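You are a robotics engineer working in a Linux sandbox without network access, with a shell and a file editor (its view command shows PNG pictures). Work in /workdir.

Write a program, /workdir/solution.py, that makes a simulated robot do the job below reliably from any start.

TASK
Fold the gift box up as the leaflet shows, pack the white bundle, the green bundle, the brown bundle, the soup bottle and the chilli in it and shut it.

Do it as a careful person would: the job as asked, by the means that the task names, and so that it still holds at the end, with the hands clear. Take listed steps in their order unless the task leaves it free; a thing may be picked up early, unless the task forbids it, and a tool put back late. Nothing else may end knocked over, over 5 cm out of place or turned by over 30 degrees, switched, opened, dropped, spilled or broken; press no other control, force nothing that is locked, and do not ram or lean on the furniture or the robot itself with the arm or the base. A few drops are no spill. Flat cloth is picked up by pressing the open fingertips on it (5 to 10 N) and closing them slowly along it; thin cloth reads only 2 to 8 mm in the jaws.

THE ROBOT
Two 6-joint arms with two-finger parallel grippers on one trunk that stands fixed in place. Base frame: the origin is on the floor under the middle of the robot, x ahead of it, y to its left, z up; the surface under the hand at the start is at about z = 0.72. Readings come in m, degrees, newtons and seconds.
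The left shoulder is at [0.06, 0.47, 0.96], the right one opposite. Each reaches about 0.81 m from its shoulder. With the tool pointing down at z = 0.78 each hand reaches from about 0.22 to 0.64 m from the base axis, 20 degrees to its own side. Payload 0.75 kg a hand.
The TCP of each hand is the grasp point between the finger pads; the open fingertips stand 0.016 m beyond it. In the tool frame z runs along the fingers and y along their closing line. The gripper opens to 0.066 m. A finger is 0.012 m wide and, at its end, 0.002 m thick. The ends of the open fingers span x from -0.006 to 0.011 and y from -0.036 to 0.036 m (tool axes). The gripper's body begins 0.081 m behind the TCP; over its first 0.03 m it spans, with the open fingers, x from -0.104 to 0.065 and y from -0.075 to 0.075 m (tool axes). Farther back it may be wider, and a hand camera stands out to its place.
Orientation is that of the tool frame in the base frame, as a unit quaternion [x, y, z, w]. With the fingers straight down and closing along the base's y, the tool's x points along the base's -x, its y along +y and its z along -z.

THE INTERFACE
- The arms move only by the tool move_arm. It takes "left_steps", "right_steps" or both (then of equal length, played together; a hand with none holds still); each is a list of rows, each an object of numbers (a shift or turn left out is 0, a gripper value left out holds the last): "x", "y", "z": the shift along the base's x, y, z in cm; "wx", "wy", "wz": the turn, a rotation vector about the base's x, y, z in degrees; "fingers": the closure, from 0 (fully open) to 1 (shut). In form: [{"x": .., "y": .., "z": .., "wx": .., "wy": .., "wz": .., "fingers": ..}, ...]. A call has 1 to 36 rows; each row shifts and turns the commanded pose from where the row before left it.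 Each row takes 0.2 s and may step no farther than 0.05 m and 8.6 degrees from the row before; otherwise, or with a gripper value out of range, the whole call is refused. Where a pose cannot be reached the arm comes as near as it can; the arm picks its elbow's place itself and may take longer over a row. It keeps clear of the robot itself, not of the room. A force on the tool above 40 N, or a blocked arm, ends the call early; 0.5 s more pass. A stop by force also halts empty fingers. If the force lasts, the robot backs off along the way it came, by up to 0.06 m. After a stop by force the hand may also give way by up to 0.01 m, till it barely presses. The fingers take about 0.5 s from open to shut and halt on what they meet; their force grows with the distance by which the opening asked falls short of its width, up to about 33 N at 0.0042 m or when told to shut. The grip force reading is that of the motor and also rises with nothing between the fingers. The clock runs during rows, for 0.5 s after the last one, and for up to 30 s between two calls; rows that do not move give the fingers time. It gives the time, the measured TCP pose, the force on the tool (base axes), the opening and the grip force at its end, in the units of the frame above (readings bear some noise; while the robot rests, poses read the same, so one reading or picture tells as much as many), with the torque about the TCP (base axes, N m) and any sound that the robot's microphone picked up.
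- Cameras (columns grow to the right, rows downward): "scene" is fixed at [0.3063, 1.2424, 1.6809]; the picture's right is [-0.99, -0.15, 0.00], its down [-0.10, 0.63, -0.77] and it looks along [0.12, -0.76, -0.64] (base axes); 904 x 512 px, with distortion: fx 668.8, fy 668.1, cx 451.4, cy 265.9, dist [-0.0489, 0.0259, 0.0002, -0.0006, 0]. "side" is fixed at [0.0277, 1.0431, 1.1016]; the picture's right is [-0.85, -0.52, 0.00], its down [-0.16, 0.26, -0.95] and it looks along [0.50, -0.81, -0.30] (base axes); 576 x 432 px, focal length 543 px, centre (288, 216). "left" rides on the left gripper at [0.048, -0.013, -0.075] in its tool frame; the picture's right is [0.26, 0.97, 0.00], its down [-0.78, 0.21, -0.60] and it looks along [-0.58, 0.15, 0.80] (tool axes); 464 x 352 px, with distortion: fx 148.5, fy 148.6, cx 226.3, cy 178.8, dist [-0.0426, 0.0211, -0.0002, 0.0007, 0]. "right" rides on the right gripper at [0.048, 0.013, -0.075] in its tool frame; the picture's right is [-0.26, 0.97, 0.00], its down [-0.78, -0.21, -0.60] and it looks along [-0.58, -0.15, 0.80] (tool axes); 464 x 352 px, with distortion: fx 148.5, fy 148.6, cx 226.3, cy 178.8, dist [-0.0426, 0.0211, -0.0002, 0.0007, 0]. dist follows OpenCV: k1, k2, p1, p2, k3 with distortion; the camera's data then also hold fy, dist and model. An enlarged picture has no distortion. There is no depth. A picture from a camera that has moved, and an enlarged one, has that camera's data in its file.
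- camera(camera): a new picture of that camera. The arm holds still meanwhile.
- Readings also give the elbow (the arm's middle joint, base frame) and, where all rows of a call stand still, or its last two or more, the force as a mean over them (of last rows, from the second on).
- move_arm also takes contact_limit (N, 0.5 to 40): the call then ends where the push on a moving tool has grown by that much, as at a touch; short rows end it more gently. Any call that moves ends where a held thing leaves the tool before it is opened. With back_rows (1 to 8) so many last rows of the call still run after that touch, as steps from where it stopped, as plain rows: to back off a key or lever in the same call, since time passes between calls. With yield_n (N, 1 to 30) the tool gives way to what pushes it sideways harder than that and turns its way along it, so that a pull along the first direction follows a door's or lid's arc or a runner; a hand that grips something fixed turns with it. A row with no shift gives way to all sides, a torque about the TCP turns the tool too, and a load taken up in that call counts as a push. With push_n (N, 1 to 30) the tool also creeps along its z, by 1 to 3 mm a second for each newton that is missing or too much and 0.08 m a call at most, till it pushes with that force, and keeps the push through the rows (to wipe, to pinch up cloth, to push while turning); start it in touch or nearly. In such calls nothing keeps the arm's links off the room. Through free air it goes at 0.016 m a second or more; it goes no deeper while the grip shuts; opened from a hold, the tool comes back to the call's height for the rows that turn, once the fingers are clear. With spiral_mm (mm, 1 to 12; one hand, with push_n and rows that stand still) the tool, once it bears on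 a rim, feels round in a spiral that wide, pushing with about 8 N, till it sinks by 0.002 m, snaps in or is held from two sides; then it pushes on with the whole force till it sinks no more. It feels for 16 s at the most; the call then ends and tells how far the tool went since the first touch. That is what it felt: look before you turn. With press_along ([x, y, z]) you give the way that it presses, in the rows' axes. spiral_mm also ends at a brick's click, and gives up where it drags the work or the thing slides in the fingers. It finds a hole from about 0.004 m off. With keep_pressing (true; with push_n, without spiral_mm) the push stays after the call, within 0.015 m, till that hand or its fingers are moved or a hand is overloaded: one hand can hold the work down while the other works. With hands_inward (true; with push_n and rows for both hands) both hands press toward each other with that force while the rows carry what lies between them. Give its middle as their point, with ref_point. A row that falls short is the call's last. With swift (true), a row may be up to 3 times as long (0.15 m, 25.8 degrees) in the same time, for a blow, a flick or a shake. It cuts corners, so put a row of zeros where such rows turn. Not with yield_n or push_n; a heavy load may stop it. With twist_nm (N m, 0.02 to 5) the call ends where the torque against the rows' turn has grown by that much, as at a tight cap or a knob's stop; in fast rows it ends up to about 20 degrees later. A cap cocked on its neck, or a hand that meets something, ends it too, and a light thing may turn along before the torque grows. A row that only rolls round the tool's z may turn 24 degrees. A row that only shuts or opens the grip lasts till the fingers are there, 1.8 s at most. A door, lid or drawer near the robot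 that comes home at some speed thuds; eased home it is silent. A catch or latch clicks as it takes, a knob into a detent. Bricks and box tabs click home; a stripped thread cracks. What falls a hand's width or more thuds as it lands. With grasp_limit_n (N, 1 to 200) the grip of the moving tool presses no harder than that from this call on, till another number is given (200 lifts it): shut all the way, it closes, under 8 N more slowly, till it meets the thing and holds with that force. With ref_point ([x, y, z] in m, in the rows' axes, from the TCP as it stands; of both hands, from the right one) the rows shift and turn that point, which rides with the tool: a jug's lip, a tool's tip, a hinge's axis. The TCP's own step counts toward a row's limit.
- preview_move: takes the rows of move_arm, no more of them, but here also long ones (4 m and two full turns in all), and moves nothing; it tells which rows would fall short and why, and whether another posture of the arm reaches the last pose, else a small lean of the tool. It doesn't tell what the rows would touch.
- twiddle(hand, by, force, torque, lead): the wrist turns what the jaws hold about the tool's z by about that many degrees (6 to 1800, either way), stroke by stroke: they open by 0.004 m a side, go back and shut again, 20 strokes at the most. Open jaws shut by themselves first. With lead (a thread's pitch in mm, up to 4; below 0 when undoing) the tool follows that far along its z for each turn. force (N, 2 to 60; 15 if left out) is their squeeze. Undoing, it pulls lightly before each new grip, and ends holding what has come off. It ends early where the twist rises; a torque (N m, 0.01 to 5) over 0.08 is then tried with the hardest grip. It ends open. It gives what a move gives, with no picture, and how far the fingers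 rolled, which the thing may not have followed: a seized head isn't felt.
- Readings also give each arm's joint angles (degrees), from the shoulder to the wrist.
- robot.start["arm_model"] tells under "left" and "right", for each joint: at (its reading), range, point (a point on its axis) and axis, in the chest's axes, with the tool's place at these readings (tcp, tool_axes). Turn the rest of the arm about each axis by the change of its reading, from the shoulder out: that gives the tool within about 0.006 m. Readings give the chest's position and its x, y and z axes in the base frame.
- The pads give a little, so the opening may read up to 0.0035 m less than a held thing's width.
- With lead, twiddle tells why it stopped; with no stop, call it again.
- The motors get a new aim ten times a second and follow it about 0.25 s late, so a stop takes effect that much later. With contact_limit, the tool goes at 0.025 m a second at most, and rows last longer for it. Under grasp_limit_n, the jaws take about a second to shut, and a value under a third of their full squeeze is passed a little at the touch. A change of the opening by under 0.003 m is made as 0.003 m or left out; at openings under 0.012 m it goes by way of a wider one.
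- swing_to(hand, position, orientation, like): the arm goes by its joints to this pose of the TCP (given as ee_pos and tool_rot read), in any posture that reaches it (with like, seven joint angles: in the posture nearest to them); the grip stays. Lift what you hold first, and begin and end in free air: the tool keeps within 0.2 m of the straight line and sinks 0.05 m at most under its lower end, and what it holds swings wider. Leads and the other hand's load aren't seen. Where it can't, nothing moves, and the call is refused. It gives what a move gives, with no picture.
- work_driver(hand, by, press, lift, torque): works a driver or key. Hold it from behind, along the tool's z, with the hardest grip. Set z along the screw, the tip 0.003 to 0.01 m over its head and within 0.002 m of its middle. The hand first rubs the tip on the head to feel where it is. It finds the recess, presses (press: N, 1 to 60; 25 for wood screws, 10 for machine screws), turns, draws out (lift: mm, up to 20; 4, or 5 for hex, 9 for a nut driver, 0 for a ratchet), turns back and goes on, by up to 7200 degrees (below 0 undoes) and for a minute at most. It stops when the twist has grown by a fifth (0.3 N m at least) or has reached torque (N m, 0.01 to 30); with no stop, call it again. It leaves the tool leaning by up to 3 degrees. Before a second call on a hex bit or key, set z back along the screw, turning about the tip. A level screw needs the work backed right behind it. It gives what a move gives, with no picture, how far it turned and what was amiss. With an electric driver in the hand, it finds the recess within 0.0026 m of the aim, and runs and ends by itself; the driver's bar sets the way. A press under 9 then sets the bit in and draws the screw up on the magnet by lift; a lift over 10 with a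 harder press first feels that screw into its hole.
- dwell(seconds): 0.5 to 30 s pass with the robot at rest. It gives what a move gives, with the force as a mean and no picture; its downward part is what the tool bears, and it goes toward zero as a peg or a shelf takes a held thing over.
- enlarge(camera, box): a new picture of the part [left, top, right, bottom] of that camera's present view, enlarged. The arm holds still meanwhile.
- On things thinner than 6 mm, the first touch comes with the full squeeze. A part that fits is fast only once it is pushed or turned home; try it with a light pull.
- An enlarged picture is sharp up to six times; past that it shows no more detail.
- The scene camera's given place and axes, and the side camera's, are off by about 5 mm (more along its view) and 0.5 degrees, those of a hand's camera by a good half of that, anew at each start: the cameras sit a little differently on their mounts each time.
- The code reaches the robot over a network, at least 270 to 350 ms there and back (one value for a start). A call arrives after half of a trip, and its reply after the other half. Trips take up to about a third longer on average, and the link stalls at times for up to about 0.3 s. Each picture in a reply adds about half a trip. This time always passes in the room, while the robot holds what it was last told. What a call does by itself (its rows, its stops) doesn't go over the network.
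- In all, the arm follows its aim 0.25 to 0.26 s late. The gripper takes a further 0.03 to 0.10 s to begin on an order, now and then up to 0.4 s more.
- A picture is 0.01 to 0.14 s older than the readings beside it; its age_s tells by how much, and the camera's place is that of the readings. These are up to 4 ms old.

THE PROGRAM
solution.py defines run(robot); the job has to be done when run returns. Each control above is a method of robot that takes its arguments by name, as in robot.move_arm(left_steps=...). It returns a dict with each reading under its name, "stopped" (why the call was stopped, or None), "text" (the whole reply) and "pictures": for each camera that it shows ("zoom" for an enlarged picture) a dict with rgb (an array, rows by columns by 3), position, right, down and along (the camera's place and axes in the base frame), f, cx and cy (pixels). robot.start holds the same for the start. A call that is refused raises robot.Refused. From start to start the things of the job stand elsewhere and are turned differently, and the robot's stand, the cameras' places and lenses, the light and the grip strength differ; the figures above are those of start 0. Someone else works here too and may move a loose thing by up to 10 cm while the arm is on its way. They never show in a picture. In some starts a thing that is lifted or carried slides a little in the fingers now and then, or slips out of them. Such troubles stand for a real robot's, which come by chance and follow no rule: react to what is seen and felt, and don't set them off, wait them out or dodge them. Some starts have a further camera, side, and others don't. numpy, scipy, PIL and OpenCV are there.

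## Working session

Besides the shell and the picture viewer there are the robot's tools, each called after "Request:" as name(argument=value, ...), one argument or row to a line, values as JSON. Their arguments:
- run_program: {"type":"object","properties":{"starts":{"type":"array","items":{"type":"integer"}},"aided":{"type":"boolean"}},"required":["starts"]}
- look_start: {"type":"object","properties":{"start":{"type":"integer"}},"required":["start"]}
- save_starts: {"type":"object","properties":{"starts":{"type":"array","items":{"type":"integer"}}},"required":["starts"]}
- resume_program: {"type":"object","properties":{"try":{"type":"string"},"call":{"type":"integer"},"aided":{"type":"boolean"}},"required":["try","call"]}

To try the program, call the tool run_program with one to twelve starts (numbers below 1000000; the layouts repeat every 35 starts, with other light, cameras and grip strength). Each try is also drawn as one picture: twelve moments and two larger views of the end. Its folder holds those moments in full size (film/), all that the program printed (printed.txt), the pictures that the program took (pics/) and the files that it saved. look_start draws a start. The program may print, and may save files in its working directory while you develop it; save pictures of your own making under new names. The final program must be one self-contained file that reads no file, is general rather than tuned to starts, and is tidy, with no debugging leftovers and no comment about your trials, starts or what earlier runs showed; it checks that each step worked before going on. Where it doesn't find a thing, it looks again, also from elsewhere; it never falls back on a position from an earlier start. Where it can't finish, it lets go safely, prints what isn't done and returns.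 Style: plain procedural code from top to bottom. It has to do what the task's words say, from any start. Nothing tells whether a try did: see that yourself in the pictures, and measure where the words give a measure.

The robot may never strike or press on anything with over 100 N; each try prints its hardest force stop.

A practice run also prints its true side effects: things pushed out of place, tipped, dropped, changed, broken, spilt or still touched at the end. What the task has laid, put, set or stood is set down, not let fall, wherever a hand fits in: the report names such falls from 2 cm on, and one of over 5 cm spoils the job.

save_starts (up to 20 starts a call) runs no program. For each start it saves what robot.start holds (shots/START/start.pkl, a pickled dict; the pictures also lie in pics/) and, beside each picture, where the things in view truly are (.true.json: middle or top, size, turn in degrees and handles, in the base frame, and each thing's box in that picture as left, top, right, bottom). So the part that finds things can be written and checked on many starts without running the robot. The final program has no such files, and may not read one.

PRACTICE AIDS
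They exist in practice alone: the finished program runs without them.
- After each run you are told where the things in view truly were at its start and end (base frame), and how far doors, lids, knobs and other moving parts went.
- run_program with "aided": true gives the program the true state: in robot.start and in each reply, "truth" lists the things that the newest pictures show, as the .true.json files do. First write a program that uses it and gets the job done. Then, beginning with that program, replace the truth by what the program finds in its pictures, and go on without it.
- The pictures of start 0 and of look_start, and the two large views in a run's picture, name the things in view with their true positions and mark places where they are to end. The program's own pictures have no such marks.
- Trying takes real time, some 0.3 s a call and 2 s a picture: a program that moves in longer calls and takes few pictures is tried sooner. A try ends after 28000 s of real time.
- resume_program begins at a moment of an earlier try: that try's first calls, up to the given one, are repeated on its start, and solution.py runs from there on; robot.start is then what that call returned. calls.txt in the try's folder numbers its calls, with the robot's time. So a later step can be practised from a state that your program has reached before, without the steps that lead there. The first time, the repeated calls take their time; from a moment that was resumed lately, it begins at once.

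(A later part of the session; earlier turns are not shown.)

```bash
cd /workdir && ls && wc -l src/* && cat src/a_arms.py
```

```text
__pycache__
dev
pics
runs
shots
solution.py
src
start0
tmp
  317 src/a_arms.py
  332 src/b_box.py
   35 src/c_find.py
  194 src/d_carry.py
   32 src/dry.py
  358 src/e_fold.py
    2 src/mk
   10 src/off.py
  108 src/shim.py
   17 src/t1.py
    5 src/x_full.py
 1410 total
"""Fold the gift box, pack the five things in it and shut it.

Lengths are in mm, angles in degrees and forces in N. The table frame is the base frame with z = 0
on the table. The box frame lies under the middle of the box's floor, with u along the front wall
and v toward the lid. Card springs back, so every crease is first folded well past its final angle.
"""
import itertools
import re

import cv2
import numpy as np
from scipy.optimize import least_squares
from scipy.spatial.transform import Rotation

# What is known so far: the robot, its last reply, each arm, the box and the things to pack.
state = {}


class Trouble(Exception):
    """A step did not work."""


def require(condition, complaint):
    if not condition:
        raise Trouble(complaint)


# ---------------------------------------------------------------------------------------- geometry

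UP = np.array([0.0, 0.0, 1.0])
DOWN = np.diag([-1.0, 1.0, -1.0])


def rx(angle):
    c, s = np.cos(np.radians(angle)), np.sin(np.radians(angle))
    return np.array([[1, 0, 0], [0, c, -s], [0, s, c]])


def ry(angle):
    c, s = np.cos(np.radians(angle)), np.sin(np.radians(angle))
    return np.array([[c, 0, s], [0, 1, 0], [-s, 0, c]])


def rz(angle):
    c, s = np.cos(np.radians(angle)), np.sin(np.radians(angle))
    return np.array([[c, -s, 0], [s, c, 0], [0, 0, 1]])


def matrix(turn):
    return Rotation.from_rotvec(np.radians(turn)).as_matrix()


def turn_of(R):
    return Rotation.from_matrix(R).as_rotvec(degrees=True)


def length(vector):
    return np.linalg.norm(vector, axis=-1)


def pointing(heading, lean_u=0, lean_v=0):
    """Fingers down and closing along v, then turned by heading, the wrist leaning toward u and v."""
    return matrix([-lean_v, lean_u, 0]) @ rz(heading) @ DOWN


def box_frame():
    box = state["box"]
    return rz(box["yaw"]), np.array([box["x"], box["y"], 0])


def in_box_frame(point):
    axes, origin = box_frame()
    return (point - origin) @ axes


# -------------------------------------------------------------------------------------------- arms

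HANDS = {"left": -1, "right": 1}
TABLE_HEIGHT = 720
UPPER_ARM, FOREARM, HAND, ELBOW_KINK = 305.85, 300.0, 199.7, 11.227
LIMITS = np.array([[-175, 175], [-104, 70], [2, 178], [-175, 175], [-105, 126], [-175, 175]])
STIFFNESS = np.array([43, 265, 227, 78, 37, 10.4]) * 1000  # N mm per radian
TIP = np.array([3.0, 0.0, 16.0])  # the point between the fingertips, from the TCP
OPEN = 66
FULL_GRIP = 200
# Corners of the gripper's body and of its cameras, from the tip, in tool axes.
HULL = np.array([(x, side * y, z) for side in (-1, 1) for x, y, z in (
    (22, 75, -97), (-22, 75, -97), (22, 75, -130), (-22, 75, -130),
    (65, 22, -91), (-104, 25, -97), (-120, 25, -130))])


def shoulder(hand):
    return np.array([60.0, -470.0 * HANDS[hand], 960.0 - TABLE_HEIGHT])


def forward(hand, q):
    """The TCP's place, the tool's axes and the Jacobian at the joint angles q."""
    s = HANDS[hand]
    R1 = rz(s * q[0])
    R3 = R1 @ ry(q[1] + q[2] - 90)
    R4 = R3 @ rx(s * q[3])
    R = R4 @ ry(q[4]) @ rx(s * q[5]) @ ry(90)
    base = shoulder(hand)
    elbow = base + R1 @ ry(q[1] + ELBOW_KINK) @ UP * UPPER_ARM
    wrist = elbow + R3[:, 0] * FOREARM
    p = wrist + R[:, 2] * HAND
    axes = np.array([s * UP, R1[:, 1], R1[:, 1], s * R3[:, 0], R4[:, 1], s * R[:, 2]])
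    pivots = np.array([base, base, elbow, wrist, wrist, wrist])
    return p, R, np.r_[np.cross(axes, p - pivots).T, axes.T]


def inverse(hand, p, R):
    """The joint angles for a pose of the TCP, or None if it is too far."""
    s = HANDS[hand]
    wrist = p - HAND * R[:, 2] - shoulder(hand)
    c = (wrist @ wrist - UPPER_ARM ** 2 - FOREARM ** 2) / (2 * UPPER_ARM * FOREARM)
    if abs(c) > 1:
        return None
    inward = np.arctan2(FOREARM * np.sqrt(1 - c * c), UPPER_ARM + FOREARM * c)
    q1 = np.degrees(np.arctan2(wrist[1], wrist[0]))
    q2 = np.degrees(np.arctan2(length(wrist[:2]), wrist[2]) - inward) - ELBOW_KINK
    q3 = np.degrees(np.arccos(c)) + ELBOW_KINK
    M = (rz(q1) @ ry(q2 + q3 - 90)).T @ R @ ry(-90)
    q4, q5, q6 = np.degrees([np.arctan2(M[1, 0], -M[2, 0]), np.arccos(np.clip(M[0, 0], -1, 1)),
                             np.arctan2(M[0, 1], M[0, 2])])
    return np.array([s * q1, q2, q3, s * q4, q5, s * q6])


def levers(hand, q):
    """The level distances (m) from each joint's axis to the TCP and to the wrist."""
    _, R, J = forward(hand, q)
    return J[2] / 1000, (J[2] - HAND * np.cross(J[3:].T, R[:, 2])[:, 2]) / 1000


def misreading(hand, q, errors):
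    """How far the joints truly lie from their readings: fixed offsets, and flex under the weight."""
    tool, wrist = levers(hand, q)
    return errors[:6] + np.r_[0, errors[6:10] * [wrist[1], wrist[2], tool[3], tool[4]], 0]


def lead(hand, q, load):
    """How far the command must lead each joint to bear the weight and a load, and its friction."""
    tool, wrist = levers(hand, q)
    _, R, J = forward(hand, q)
    torque = J.T @ np.r_[load[:3], load[3:] + np.cross(R @ TIP, load[:3])]
    sag = [0, 2.7 * wrist[1], 2.37 * wrist[2] - 0.56 * tool[2], 2.9 * tool[3], 4.5 * tool[4], 0]
    friction = [0.34, 1.55 * abs(wrist[1]), 0.19 + 0.87 * abs(wrist[2]), 0.16, 0.09, 0.32]
    return sag + np.degrees(torque / STIFFNESS), np.array(friction)


def joints(hand):
    """The joint readings, refined with the TCP's finer reading."""
    reply = state["reply"]
    q = np.delete(reply[hand + "_joint angles"], 2).astype(float)
    p, _, J = forward(hand, q)
    miss = np.array(reply[hand + "_ee_pos"]) * 1000 - TABLE_HEIGHT * UP - p
    q[:3] += np.degrees(np.linalg.lstsq(J[:3, :3], miss, rcond=0.05)[0])
    return q


def opening(hand):
    return state["reply"][hand + "_gripper_width"] * 1000


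def tip_pose(hand, q):
    """Where the tip truly is when the joints read q."""
    p, R, _ = forward(hand, q + misreading(hand, q, state[hand]["errors"]))
    return p + R @ TIP, R


def finger(hand, y=0):
    """The point y along the closing line from the tip, in the box frame."""
    p, R = tip_pose(hand, joints(hand))
    return in_box_frame(p + R[:, 1] * y)


def solve(hand, p, R):
    """The readings at which the tip truly has this pose, or None."""
    q = inverse(hand, p - R @ TIP, R)
    if q is None:
        return None
    errors = state[hand]["errors"]
    q = q - misreading(hand, q - misreading(hand, q, errors), errors)
    within = (q > LIMITS[:, 0] + 1.5).all() and (q < LIMITS[:, 1] - 1.5).all()
    return q if within and q[4] > 7 else None


def over(point, R, width=None):
    """An aim for the tip, in the table frame."""
    return dict(p=np.array(point, float), R=R, width=width, load=np.zeros(6))


def at(point, R, width=None, y=0, push=(0, 0, 0)):
    """An aim in the box frame for the point y along the closing line, pushing there with a force."""
    axes, origin = box_frame()
    R, push = axes @ R, axes @ push
    arm = R[:, 1] * y
    return dict(p=origin + axes @ point - arm, R=R, width=width, load=np.r_[push, np.cross(arm, push)])


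def send(hand, rows, **options):
    state["reply"] = state["robot"].move_arm(**{hand + "_steps": rows}, **options)
    state["clicks"] += state["reply"]["text"].count("click")
    return state["reply"]


def wait(seconds):
    state["reply"] = state["robot"].dwell(seconds=seconds)
    state["clicks"] += state["reply"]["text"].count("click")


def start_afresh(hand):
    """Take the arm as it stands, as the robot does after a stop."""
    q = joints(hand)
    load = np.zeros(6)
    state[hand].update(goal=q, command=q + 0.6 * lead(hand, q, load)[0], load=load, moves=0)


def play(hand, path, free):
    """Drive through a path of (joints, load, width). A move through free air also learns its miss."""
    arm = state[hand]
    last = joints(hand) if free and not arm["load"].any() else arm["goal"]
    ahead, friction = lead(hand, last, arm["load"])
    side = np.clip((arm["command"] - last - ahead) / friction, -1, 1)
    p, R, _ = forward(hand, arm["command"])
    path = [(last, arm["load"], arm["width"])] + path
    rows, reached = [], []
    for i, (q, load, width) in enumerate(path):
        ahead, friction = lead(hand, q, load)
        side = np.clip(side + (path[max(i, 1)][0] - path[max(i, 1) - 1][0]) / 0.02, -1, 1)
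        command = np.clip(q + ahead + side * friction, LIMITS[:, 0] + 0.5, LIMITS[:, 1] - 0.5)
        next_p, next_R, _ = forward(hand, command)
        step = np.r_[(next_p - p) / 10, turn_of(next_R @ R.T)]
        parts = int(max(length(step[:3]) / 4.9, length(step[3:]) / 8.5)) + 1
        row = dict(zip(("x", "y", "z", "wx", "wy", "wz"), map(float, step / parts)))
        if width != arm["width"]:
            row["fingers"] = float(np.clip(1 - width / OPEN, 0, 1))
        rows += [row] * parts
        reached += [i] * parts
        p, R = next_p, next_R
        arm.update(command=command, goal=q, load=load, width=width)
    for first in range(0, len(rows), 36):
        reply = send(hand, rows[first:first + 36])
        if reply["stopped"] or "out of reach" in reply["text"]:
            start_afresh(hand)
            require("left the tool" in reply["text"], f"the {hand} arm was stopped on its way")
            row = re.search(r"in row (\d+)", reply["text"])
            done = min(first + (int(row.group(1)) if row else 36), len(rows) - 1)
            arm["width"] = None
            return play(hand, path[reached[done]:], free)
    if free and not arm["load"].any():
        arm["command"] = command + (joints(hand) - q) * (0.35 if arm["moves"] > 1 else 0.8)
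        arm["moves"] += 1


def straight_path(hand, q, load, width, aims, step, turn):
    """The path from the joints q through the aims, in steps of at most step and turn, or None."""
    p, R = tip_pose(hand, q)
    path = []
    for aim in aims:
        shift, spin, more = aim["p"] - p, turn_of(aim["R"] @ R.T), aim["load"] - load
        wider = 0 if aim["width"] is None else aim["width"] - width
        count = int(np.ceil(max(1, length(shift) / step, length(spin) / turn, length(more[:3]) / 10)))
        for t in np.arange(1, count + 1) / count:
            before, q = q, solve(hand, p + shift * t, matrix(spin * t) @ R)
            if q is None or np.abs(q - before).max() > 90:
                return None
            path.append((q, load + more * t, width + wider * t))
        p, R, load, width = aim["p"], aim["R"], aim["load"], width + wider
    return path


def move(hand, *aims, step=30, turn=6, free=True):
    arm = state[hand]
    path = straight_path(hand, arm["goal"], arm["load"], arm["width"], aims, step, turn)
    require(path, f"the {hand} arm cannot reach where it has to go")
    play(hand, path, free)


def work(hand, *aims, step=30, turn=6):
    """A move in touch with something."""
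    move(hand, *aims, step=step, turn=turn, free=False)


def swing(hand, aim):
    """Go through free air by the joints."""
    arm = state[hand]
    q = solve(hand, aim["p"], aim["R"])
    require(q is not None, f"the {hand} arm cannot reach where it has to go")
    way = q - arm["goal"]
    count = int(max(np.abs(way) @ [1.6, 1.6, 1.2, 0.5, 0.5, 0.5], np.abs(way).max()) / 7) + 1
    width = arm["width"] if aim["width"] is None else aim["width"]
    play(hand, [(arm["goal"] + way * (i + 1) / count, np.zeros(6), width) for i in range(count)], True)


def grip(hand, width, force=FULL_GRIP):
    send(hand, [{"fingers": float(np.clip(1 - width / OPEN, 0, 1))}], grasp_limit_n=force)
    state[hand]["width"] = width


def press(hand, force, y=0):
    """Press down where the hand stands."""
    state[hand]["goal"] = joints(hand)
    R = box_frame()[0].T @ tip_pose(hand, joints(hand))[1]
    work(hand, at(finger(hand, y) - UP, R, y=y, push=-force * UP))


def rise(hand, height, width=None):
    """Stop pushing and go straight up."""
    p, R = tip_pose(hand, state[hand]["goal"])
    move(hand, over(p, R), over([p[0], p[1], max(height, p[2])], R, width))


def rest(hand):
    swing(hand, over((360, 30 - 330 * HANDS[hand], 170), pointing(45 * HANDS[hand])))
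```

```bash
cd /workdir && cat src/b_box.py src/c_find.py
```

```text
# ----------------------------------------------------------------------------------- the box's card

HALF_CARD = 1.5


def cut_panels():
    """Each panel of the flat blank: its parent, a point and the axis of its crease, its outline."""
    def whole(half):
        return half + [(-u, v) for u, v in half[::-1]]

    def quarter(points, s, t=1):
        return [(s * u, t * v) for u, v in points][::s * t]

    panels = {
        "floor": (None, (0, 0), (1, 0), whole([(101.5, -81.5), (101.5, 81.5)])),
        "front": ("floor", (0, -81.5), (-1, 0), whole([(104, -134.7), (104, -88), (101.5, -81.5)])),
        "top": ("front", (0, -134.7), (-1, 0), whole([(99.3, -141.5), (99.3, -134.7)])),
        "inner": ("top", (0, -141.5), (-1, 0), whole([(38.5, -193.3), (40, -196.3), (72, -196.3),
                                                      (73.5, -193.3), (96.3, -193.3), (99.3, -141.5)])),
        "back": ("floor", (0, 81.5), (1, 0), whole([(101.6, 81.5), (101.6, 134.7)])),
        "lid": ("back", (0, 134.7), (1, 0), whole([(97, 134.7), (97, 287.8)])),
        "flap": ("lid", (0, 287.8), (1, 0), whole([(92.5, 287.8), (80.7, 333)])),
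    }
    side = [(101.5, -78.2), (155, -78.2), (155, 78.2), (101.5, 78.2)]
    ear = [(105.3, 78.2), (153.2, 78.2), (153.2, 119), (143, 138.7), (105.3, 138.7)]
    wing = [(97, 141), (106, 142.5), (114, 147.5), (123, 157), (133, 171.5), (142.5, 190),
            (142.5, 264), (97, 282.5)]
    for end, s in (("far", 1), ("near", -1)):
        panels[end + " side"] = ("floor", (s * 101.5, 0), (0, -s), quarter(side, s))
        panels[end + " back ear"] = (end + " side", (s * 102, 78.2), (1, 0), quarter(ear, s))
        panels[end + " front ear"] = (end + " side", (s * 102, -78.2), (-1, 0), quarter(ear, s, -1))
        panels[end + " wing"] = ("lid", (s * 97, 0), (0, -s), quarter(wing, s))
    return {name: dict(parent=parent, hinge=np.r_[hinge, 0.0], axis=np.r_[axis, 0.0], outline=np.array(outline))
            for name, (parent, hinge, axis, outline) in panels.items()}


def mark_rims(panels):
    """Points every 5 mm round each panel: the panel's number, the point and the way out of it."""
    rims = []
    for number, panel in enumerate(panels.values()):
        for a, b in zip(panel["outline"], np.roll(panel["outline"], -1, 0)):
            count = int(length(b - a) / 5)
            du, dv = (b - a) / length(b - a)
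            rims += [(number, *(a + (b - a) * (i + 0.5) / count), 0, dv, -du, 0) for i in range(count)]
    rims = np.array(rims)
    return rims[:, 0].astype(int), rims[:, 1:4], rims[:, 4:7]


PANELS = cut_panels()
RIM_PANEL, RIM_POINT, RIM_OUTWARD = mark_rims(PANELS)


def panel_frames(box):
    """The turn and shift that take each panel from the flat blank to the table frame."""
    frames = {"floor": (rz(box["yaw"]), np.array([box["x"], box["y"], HALF_CARD]))}
    for name, panel in list(PANELS.items())[1:]:
        R, shift = frames[panel["parent"]]
        fold = matrix(panel["axis"] * box.get(name, 0))
        frames[name] = (R @ fold, shift + R @ (panel["hinge"] - fold @ panel["hinge"]))
    return frames


def rims(box):
    """The rim points in the table frame, with their ways outward and their panels' normals."""
    R, shift = (np.array(part)[RIM_PANEL] for part in zip(*panel_frames(box).values()))
    return np.einsum("nij,nj->ni", R, RIM_POINT) + shift, np.einsum("nij,nj->ni", R, RIM_OUTWARD), R[:, :, 2]


# ----------------------------------------------------------------------------------------- pictures

def note_mount(hand, picture):
    """Where the hand's camera is said to sit on the tool."""
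    p, R, _ = forward(hand, joints(hand))
    place = np.array(picture["position"]) * 1000 - TABLE_HEIGHT * UP
    state[hand]["mount"] = R.T @ (place - p), R.T @ np.c_[picture["right"], picture["down"], picture["along"]]


def placed(view, errors):
    """The view with its camera where it truly was, given the errors of the arm and the mount."""
    hand, q = view["hand"], view["joints"]
    p, R, _ = forward(hand, q + misreading(hand, q, errors))
    offset, axes = state[hand]["mount"]
    return dict(view, place=p + R @ (offset + errors[10:13]), axes=R @ matrix(errors[13:16]) @ axes)


def take_view(hand):
    wait(0.5)
    picture = state["robot"].camera(camera=hand)["pictures"][hand]
    if "mount" not in state[hand]:
        note_mount(hand, picture)
    view = dict(hand=hand, joints=joints(hand), rgb=np.asarray(picture["rgb"]),
                focus=np.array([picture["f"], picture.get("fy", picture["f"])]),
                centre=np.array([picture["cx"], picture["cy"]]), dist=picture.get("dist", np.zeros(5)))
    return placed(view, state[hand]["errors"])


def project(view, points):
    """The pixels of points in the table frame; what is far out of sight lands outside the picture."""
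    rays = (points - view["place"]) @ view["axes"]
    depth = np.maximum(rays[..., 2], length(rays[..., :2]) / 2.4)
    x, y = rays[..., 0] / depth, rays[..., 1] / depth
    k1, k2, p1, p2, k3 = view["dist"]
    r = x * x + y * y
    gain = 1 + r * (k1 + r * (k2 + r * k3))
    bent = [x * gain + 2 * p1 * x * y + p2 * (r + 2 * x * x), y * gain + p1 * (r + 2 * y * y) + 2 * p2 * x * y]
    return np.stack(bent, -1) * view["focus"] + view["centre"]


def sample(image, pixels):
    pixels = np.asarray(pixels, np.float32) - 0.5
    return cv2.remap(image, pixels[..., 0], pixels[..., 1], cv2.INTER_LINEAR)


def yellowness(view):
    """Card is yellower than the table. Also gives where the picture is light enough to tell."""
    rgb = cv2.GaussianBlur(view["rgb"].astype(np.float32), (0, 0), 0.7)
    light = rgb.mean(2)
    usable = cv2.medianBlur(light, 5) > 0.4 * np.percentile(light, 85)
    yellow = np.log((rgb[..., 0] + 0.5 * rgb[..., 1] + 10) / (1.5 * rgb[..., 2] + 10))
    return yellow, cv2.erode(usable.astype(np.float32), np.ones((3, 3)))


def cover(box, shape, to_pixels):
    """The pixels that the card covers."""
    mask = np.zeros(shape, np.uint8)
    pixels = np.round((to_pixels(rims(box)[0]) - 0.5) * 16).astype(np.int32)
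    for number in range(len(PANELS)):
        cv2.fillPoly(mask, [pixels[RIM_PANEL == number]], 1, shift=4)
    return cv2.morphologyEx(mask, cv2.MORPH_CLOSE, np.ones((3, 3))).astype(np.float32)


def fit_outline(model, spread, reaches):
    """Fit the card's outline to a picture. model(x) gives the view and the box for the unknowns x.

    spread is how far each unknown may be off and reaches how many pixels each round searches.
    Gives x, its information matrix, how many points met an edge and their share of those in sight.
    """
    x = np.zeros(len(spread))
    prior = np.diag(1 / np.array(spread, float) ** 2)
    yellow, usable = yellowness(model(x)[0])
    for reach in reaches:
        view, box = model(x)
        points, outward, normal = rims(box)
        middle = project(view, points)
        along = project(view, points + 0.1 * np.cross(normal, outward)) - middle
        across = np.c_[along[:, 1], -along[:, 0]] / (length(along)[:, None] + 1e-9)
        across *= np.sign(((project(view, points + 0.1 * outward) - middle) * across).sum(1))[:, None]
        face = np.sign(((project(view, points + 0.1 * normal) - middle) * across).sum(1))[:, None]

        def edge(x):
            view, box = model(x)
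            points, _, normal = rims(box)
            return project(view, points + HALF_CARD * face * normal)

        def lines(offsets):
            return pixels[:, None] + np.array(offsets)[:, None] * across[:, None]

        pixels = edge(x)
        covered = cover(box, yellow.shape, lambda points: project(view, points))
        in_sight = (sample(covered, lines([2, 4])).max(1) < 0.5) & (sample(usable, lines([-2, 2])).min(1) > 0.99)
        offsets = np.arange(-reach, reach + 0.1, 0.5)
        inner, outer = lines(offsets - 1.5), lines(offsets + 1.5)
        clear = in_sight[:, None] & (np.minimum(sample(usable, inner), sample(usable, outer)) > 0.99)
        strength = (np.clip(sample(yellow, inner) - sample(yellow, outer) - 0.04, 0, 0.2) * clear / 0.1) ** 2
        J = np.stack([((edge(x + 0.01 * e) - pixels) * across).sum(1) / 0.01 for e in np.eye(len(x))], 1)
        dx = np.zeros(len(x))
        for blur in np.geomspace(0.6 * reach, max(1.2, reach / 6), 12):
            pull = strength * np.exp(-0.5 * ((offsets - (J @ dx)[:, None]) / blur) ** 2)
            total = pull.sum(1)
            weight = total / (total + 0.5) / max(1, blur / 3) ** 2
            information = J.T @ (J * weight[:, None]) + prior
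            dx = np.linalg.solve(information, J.T @ (weight * (pull @ offsets) / (total + 1e-9)) - prior @ x)
        x = x + dx
    met = np.count_nonzero(total > 0.2)
    return x, information, met, met / max(1, in_sight.sum())


def table_grid(low, high, step, height=0):
    """Points over the table; x goes along the columns and y along the rows."""
    x, y = np.meshgrid(np.arange(low[0], high[0], step), np.arange(low[1], high[1], step))
    return np.stack([x, y, np.full(x.shape, height)], -1).astype(float)


def search_box(view, box):
    """The place and turn at which the box's outline matches the view best, anywhere within reach."""
    step, half = 4, 110
    grid = table_grid((100, -400), (750, 800), step)
    pixels = project(view, grid)
    yellow, usable = (sample(image, pixels) for image in yellowness(view))
    usable = (usable > 0.99).astype(np.float32)
    around = cv2.GaussianBlur(yellow * usable, (0, 0), 3) / (cv2.GaussianBlur(usable, (0, 0), 3) + 1e-6)
    contrast = np.clip(yellow - around, -0.03, 0.03) * usable

    def cast_on_table(points):
        rays = points - view["place"]
        spots = view["place"] - rays * view["place"][2] / np.minimum(rays[:, 2:], -1)
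        return (spots[:, :2] - [box["x"], box["y"]]) / step + half + 0.5

    found = []
    for yaw in range(-60, 61, 2):
        shape = cover(dict(box, yaw=yaw), (2 * half + 1,) * 2, cast_on_table)
        match = cv2.filter2D(contrast, -1, shape - cv2.GaussianBlur(shape, (0, 0), 3), borderType=cv2.BORDER_CONSTANT)
        found.append((match.max(), yaw, *grid[np.unravel_index(match.argmax(), match.shape)][:2]))
    _, yaw, x, y = max(found)
    return dict(box, x=x, y=y, yaw=yaw)


def fit_box(view, box, reaches):
    """The box's pose and the angles of its folded panels as the view shows them, or None."""
    names = [name for name in box if name in PANELS and box[name]]
    spread = dict(x=10, y=10, yaw=3, **{name: 5 for name in names})

    def model(x):
        return view, dict(box, **{name: box[name] + change for name, change in zip(spread, x)})

    x, _, count, share = fit_outline(model, list(spread.values()), reaches)
    return model(x)[1] if count > 30 and share > 0.5 else None


def see_box(hand):
    """Measure the box from where the hand is; if it isn't where it was, search from higher up."""
    box = fit_box(take_view(hand), state["box"], (12, 5, 3))
    if box is None:
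        p, R = tip_pose(hand, state[hand]["goal"])
        rise(hand, 150)
        for spot in ((420, 0), (380, 100), (350, -50)):
            swing(hand, over((spot[0], spot[1] - 110 * HANDS[hand], 280), pointing(0)))
            view = take_view(hand)
            box = fit_box(view, search_box(view, state["box"]), (8, 5, 3))
            if box:
                break
        require(box, "the box can't be seen")
        swing(hand, over((p[0], p[1], max(p[2], 150)), R))
    state["box"] = box


def hover(hand, point, R, width=None, y=0):
    """Go to a point above the box and look, until the box is found to have stayed where it was."""
    for _ in range(4):
        aim = at(point, R, width, y)
        swing(hand, aim)
        see_box(hand)
        if length(at(point, R, width, y)["p"] - aim["p"]) < 8:
            return
    raise Trouble("the box does not stay in one place")


# -------------------------------------------------------------------------------------- calibration

# How far the errors of an arm may go: joint offsets, flex, the camera's shift and the camera's turn.
ERROR_SPREAD = np.array([1, 1, 1, 3, 3, 4, 2, 2, 4, 4, 3, 3, 3, 0.3, 0.3, 0.3])

# Where the hands look from (x, y, z, heading, leans): first from high up, then as they will work.
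FAR_STANDS = {
    "left": [(340, 250, 260, 0, 0, 0), (400, 180, 200, -90, 0, 15), (340, 330, 180, -140, 0, -10),
             (400, 300, 160, -30, -20, 0), (330, 200, 170, 20, 15, 20), (400, 230, 200, 80, -10, -15)],
    "right": [(330, 0, 250, 0, 0, -25), (400, -10, 200, -35, -15, -30), (320, 40, 150, 30, 10, -30),
              (400, 40, 220, 90, -10, -35), (330, 30, 260, 130, 0, -25), (330, 30, 150, 165, 0, -10)],
}
NEAR_STANDS = {
    "left": [(490, 180, 120, -150, 0, 0), (490, 130, 90, -90, 0, 0), (300, 80, 110, -90, 0, 0),
             (350, 150, 120, -45, 20, -15), (400, 230, 110, 0, 0, 0), (400, 200, 110, 0, 0, 40),
             (400, 0, 100, 0, 0, 30), (450, 60, 140, 0, -25, 0), (330, -50, 120, 80, -20, 12),
             (380, 30, 110, 90, 0, 28), (300, 120, 120, 90, 0, 10), (470, 130, 120, 90, 0, 10)],
    "right": [(330, -20, 110, 150, 0, 0), (400, -40, 130, 90, 0, -10), (460, -80, 110, 90, 0, 0),
              (310, -50, 140, 45, 20, 0), (450, 0, 130, 20, -25, -10), (400, 20, 150, 0, 0, -25),
              (440, -90, 100, 0, 0, -40), (380, -90, 110, 0, 0, 0), (330, -80, 130, -40, 0, 15),
              (300, -60, 110, -90, 0, 0), (410, 0, 110, -90, 0, -30), (400, -40, 140, -80, -20, 0)],
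}


def sight_blank(hand):
    """Measure the hand camera's pose against the flat blank, or None if it can't be made out."""
    view = take_view(hand)
    fits = []
    for box in (state["box"], search_box(view, state["box"])):
        def model(x):
            return dict(view, place=view["place"] + x[:3], axes=matrix(x[3:]) @ view["axes"]), box

        x, information, count, share = fit_outline(model, [15] * 3 + [4] * 3, (16, 8, 4, 3))
        if count > 50 and share > 0.6:
            scatter = 0.5 * np.linalg.inv(information) + np.diag([0.4] * 3 + [0.12] * 3) ** 2
            weight = np.linalg.cholesky(np.linalg.inv(scatter)).T
            fits.append(dict(model(x)[0], rgb=None, box=box, weight=weight, count=count))
    return max(fits, key=lambda fit: fit["count"], default=None)


def misfit(sight, errors, pose):
    """How far a sight is from what the arm's errors and the blank's pose (x, y, yaw) make of it."""
    box, view = sight["box"], placed(sight, errors)
    turn = rz(box["yaw"] - pose[2])
    place = turn @ (view["place"] - [pose[0], pose[1], 0]) + [box["x"], box["y"], 0]
    return np.r_[sight["place"] - place, turn_of(sight["axes"] @ (turn @ view["axes"]).T)]


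def solve_errors(rounds):
    """Fit both arms' errors to rounds of sights, the blank lying still in each. Gives the misfit."""
    def unpack(z):
        return dict(zip(HANDS, z[:32].reshape(2, 16) * ERROR_SPREAD)), z[32:].reshape(-1, 3)

    def residuals(z):
        errors, poses = unpack(z)
        return np.concatenate([z[:32]] + [sight["weight"] @ misfit(sight, errors[sight["hand"]], pose)
                                          for sights, pose in zip(rounds, poses) for sight in sights])

    guess = [state[hand]["errors"] / ERROR_SPREAD for hand in HANDS]
    guess += [[sights[-1]["box"][key] for key in ("x", "y", "yaw")] for sights in rounds]
    result = least_squares(residuals, np.concatenate(guess), max_nfev=4)
    result = least_squares(residuals, result.x, loss="soft_l1", f_scale=2, max_nfev=8, ftol=1e-3)
    errors, poses = unpack(result.x)
    for hand in HANDS:
        state[hand]["errors"] = errors[hand]
    state["box"] = dict(zip(("x", "y", "yaw"), poses[-1]))
    return np.percentile(np.abs(result.fun[-6 * len(rounds[-1]):]), 90)


def calibrate(stands):
    """Look at the flat blank from many poses and learn the arms' errors."""
    for _ in range(3):
        sights = []
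        for hand in HANDS:
            for stand in stands[hand]:
                swing(hand, over(stand[:3], pointing(*stand[3:]), OPEN))
                sights += filter(None, [sight_blank(hand)])
            rest(hand)
        enough = all(sum(sight["hand"] == hand for sight in sights) >= len(stands[hand]) / 2 for hand in HANDS)
        if enough and solve_errors(state["rounds"] + [sights]) < 3:
            state["rounds"].append(sights)
            return
    raise Trouble("the flat box can't be made out")


# --------------------------------------------------------------------------------------- the things

# Length and width of each thing, and its place in the box, in the order of packing.
THINGS = {
    "white bundle": dict(size=(170, 24), slot=(0, -42)),
    "green bundle": dict(size=(170, 24), slot=(0, -13)),
    "brown bundle": dict(size=(170, 24), slot=(0, 16)),
    "soup bottle": dict(size=(94, 32), slot=(28, 51)),
    "chilli": dict(size=(36, 36), slot=(-53, 51)),
}
SURVEY_STANDS = [("right", 420, -250, 270, 0, -10, 0), ("right", 400, -80, 250, 0, -15, -15),
                 ("right", 330, -300, 250, 0, 0, 0), ("right", 520, -280, 220, 0, -25, 0),
                 ("right", 320, -60, 220, 0, 0, -15), ("left", 400, 200, 250, 0, -10, 0)]


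def spot_thing(view, name):
    return None


def survey(names):
    """Find the things from high up, looking from further places while one is missing."""
    missing = list(names)
    for hand, *stand in SURVEY_STANDS:
        swing(hand, over(stand[:3], pointing(*stand[3:]), OPEN))
        view = take_view(hand)
        for name in list(missing):
            found = spot_thing(view, name)
            if found is not None:
                state["things"][name] = found
                missing.remove(name)
        if not missing:
            return
    raise Trouble(f"the {missing[0]} can't be found")
```

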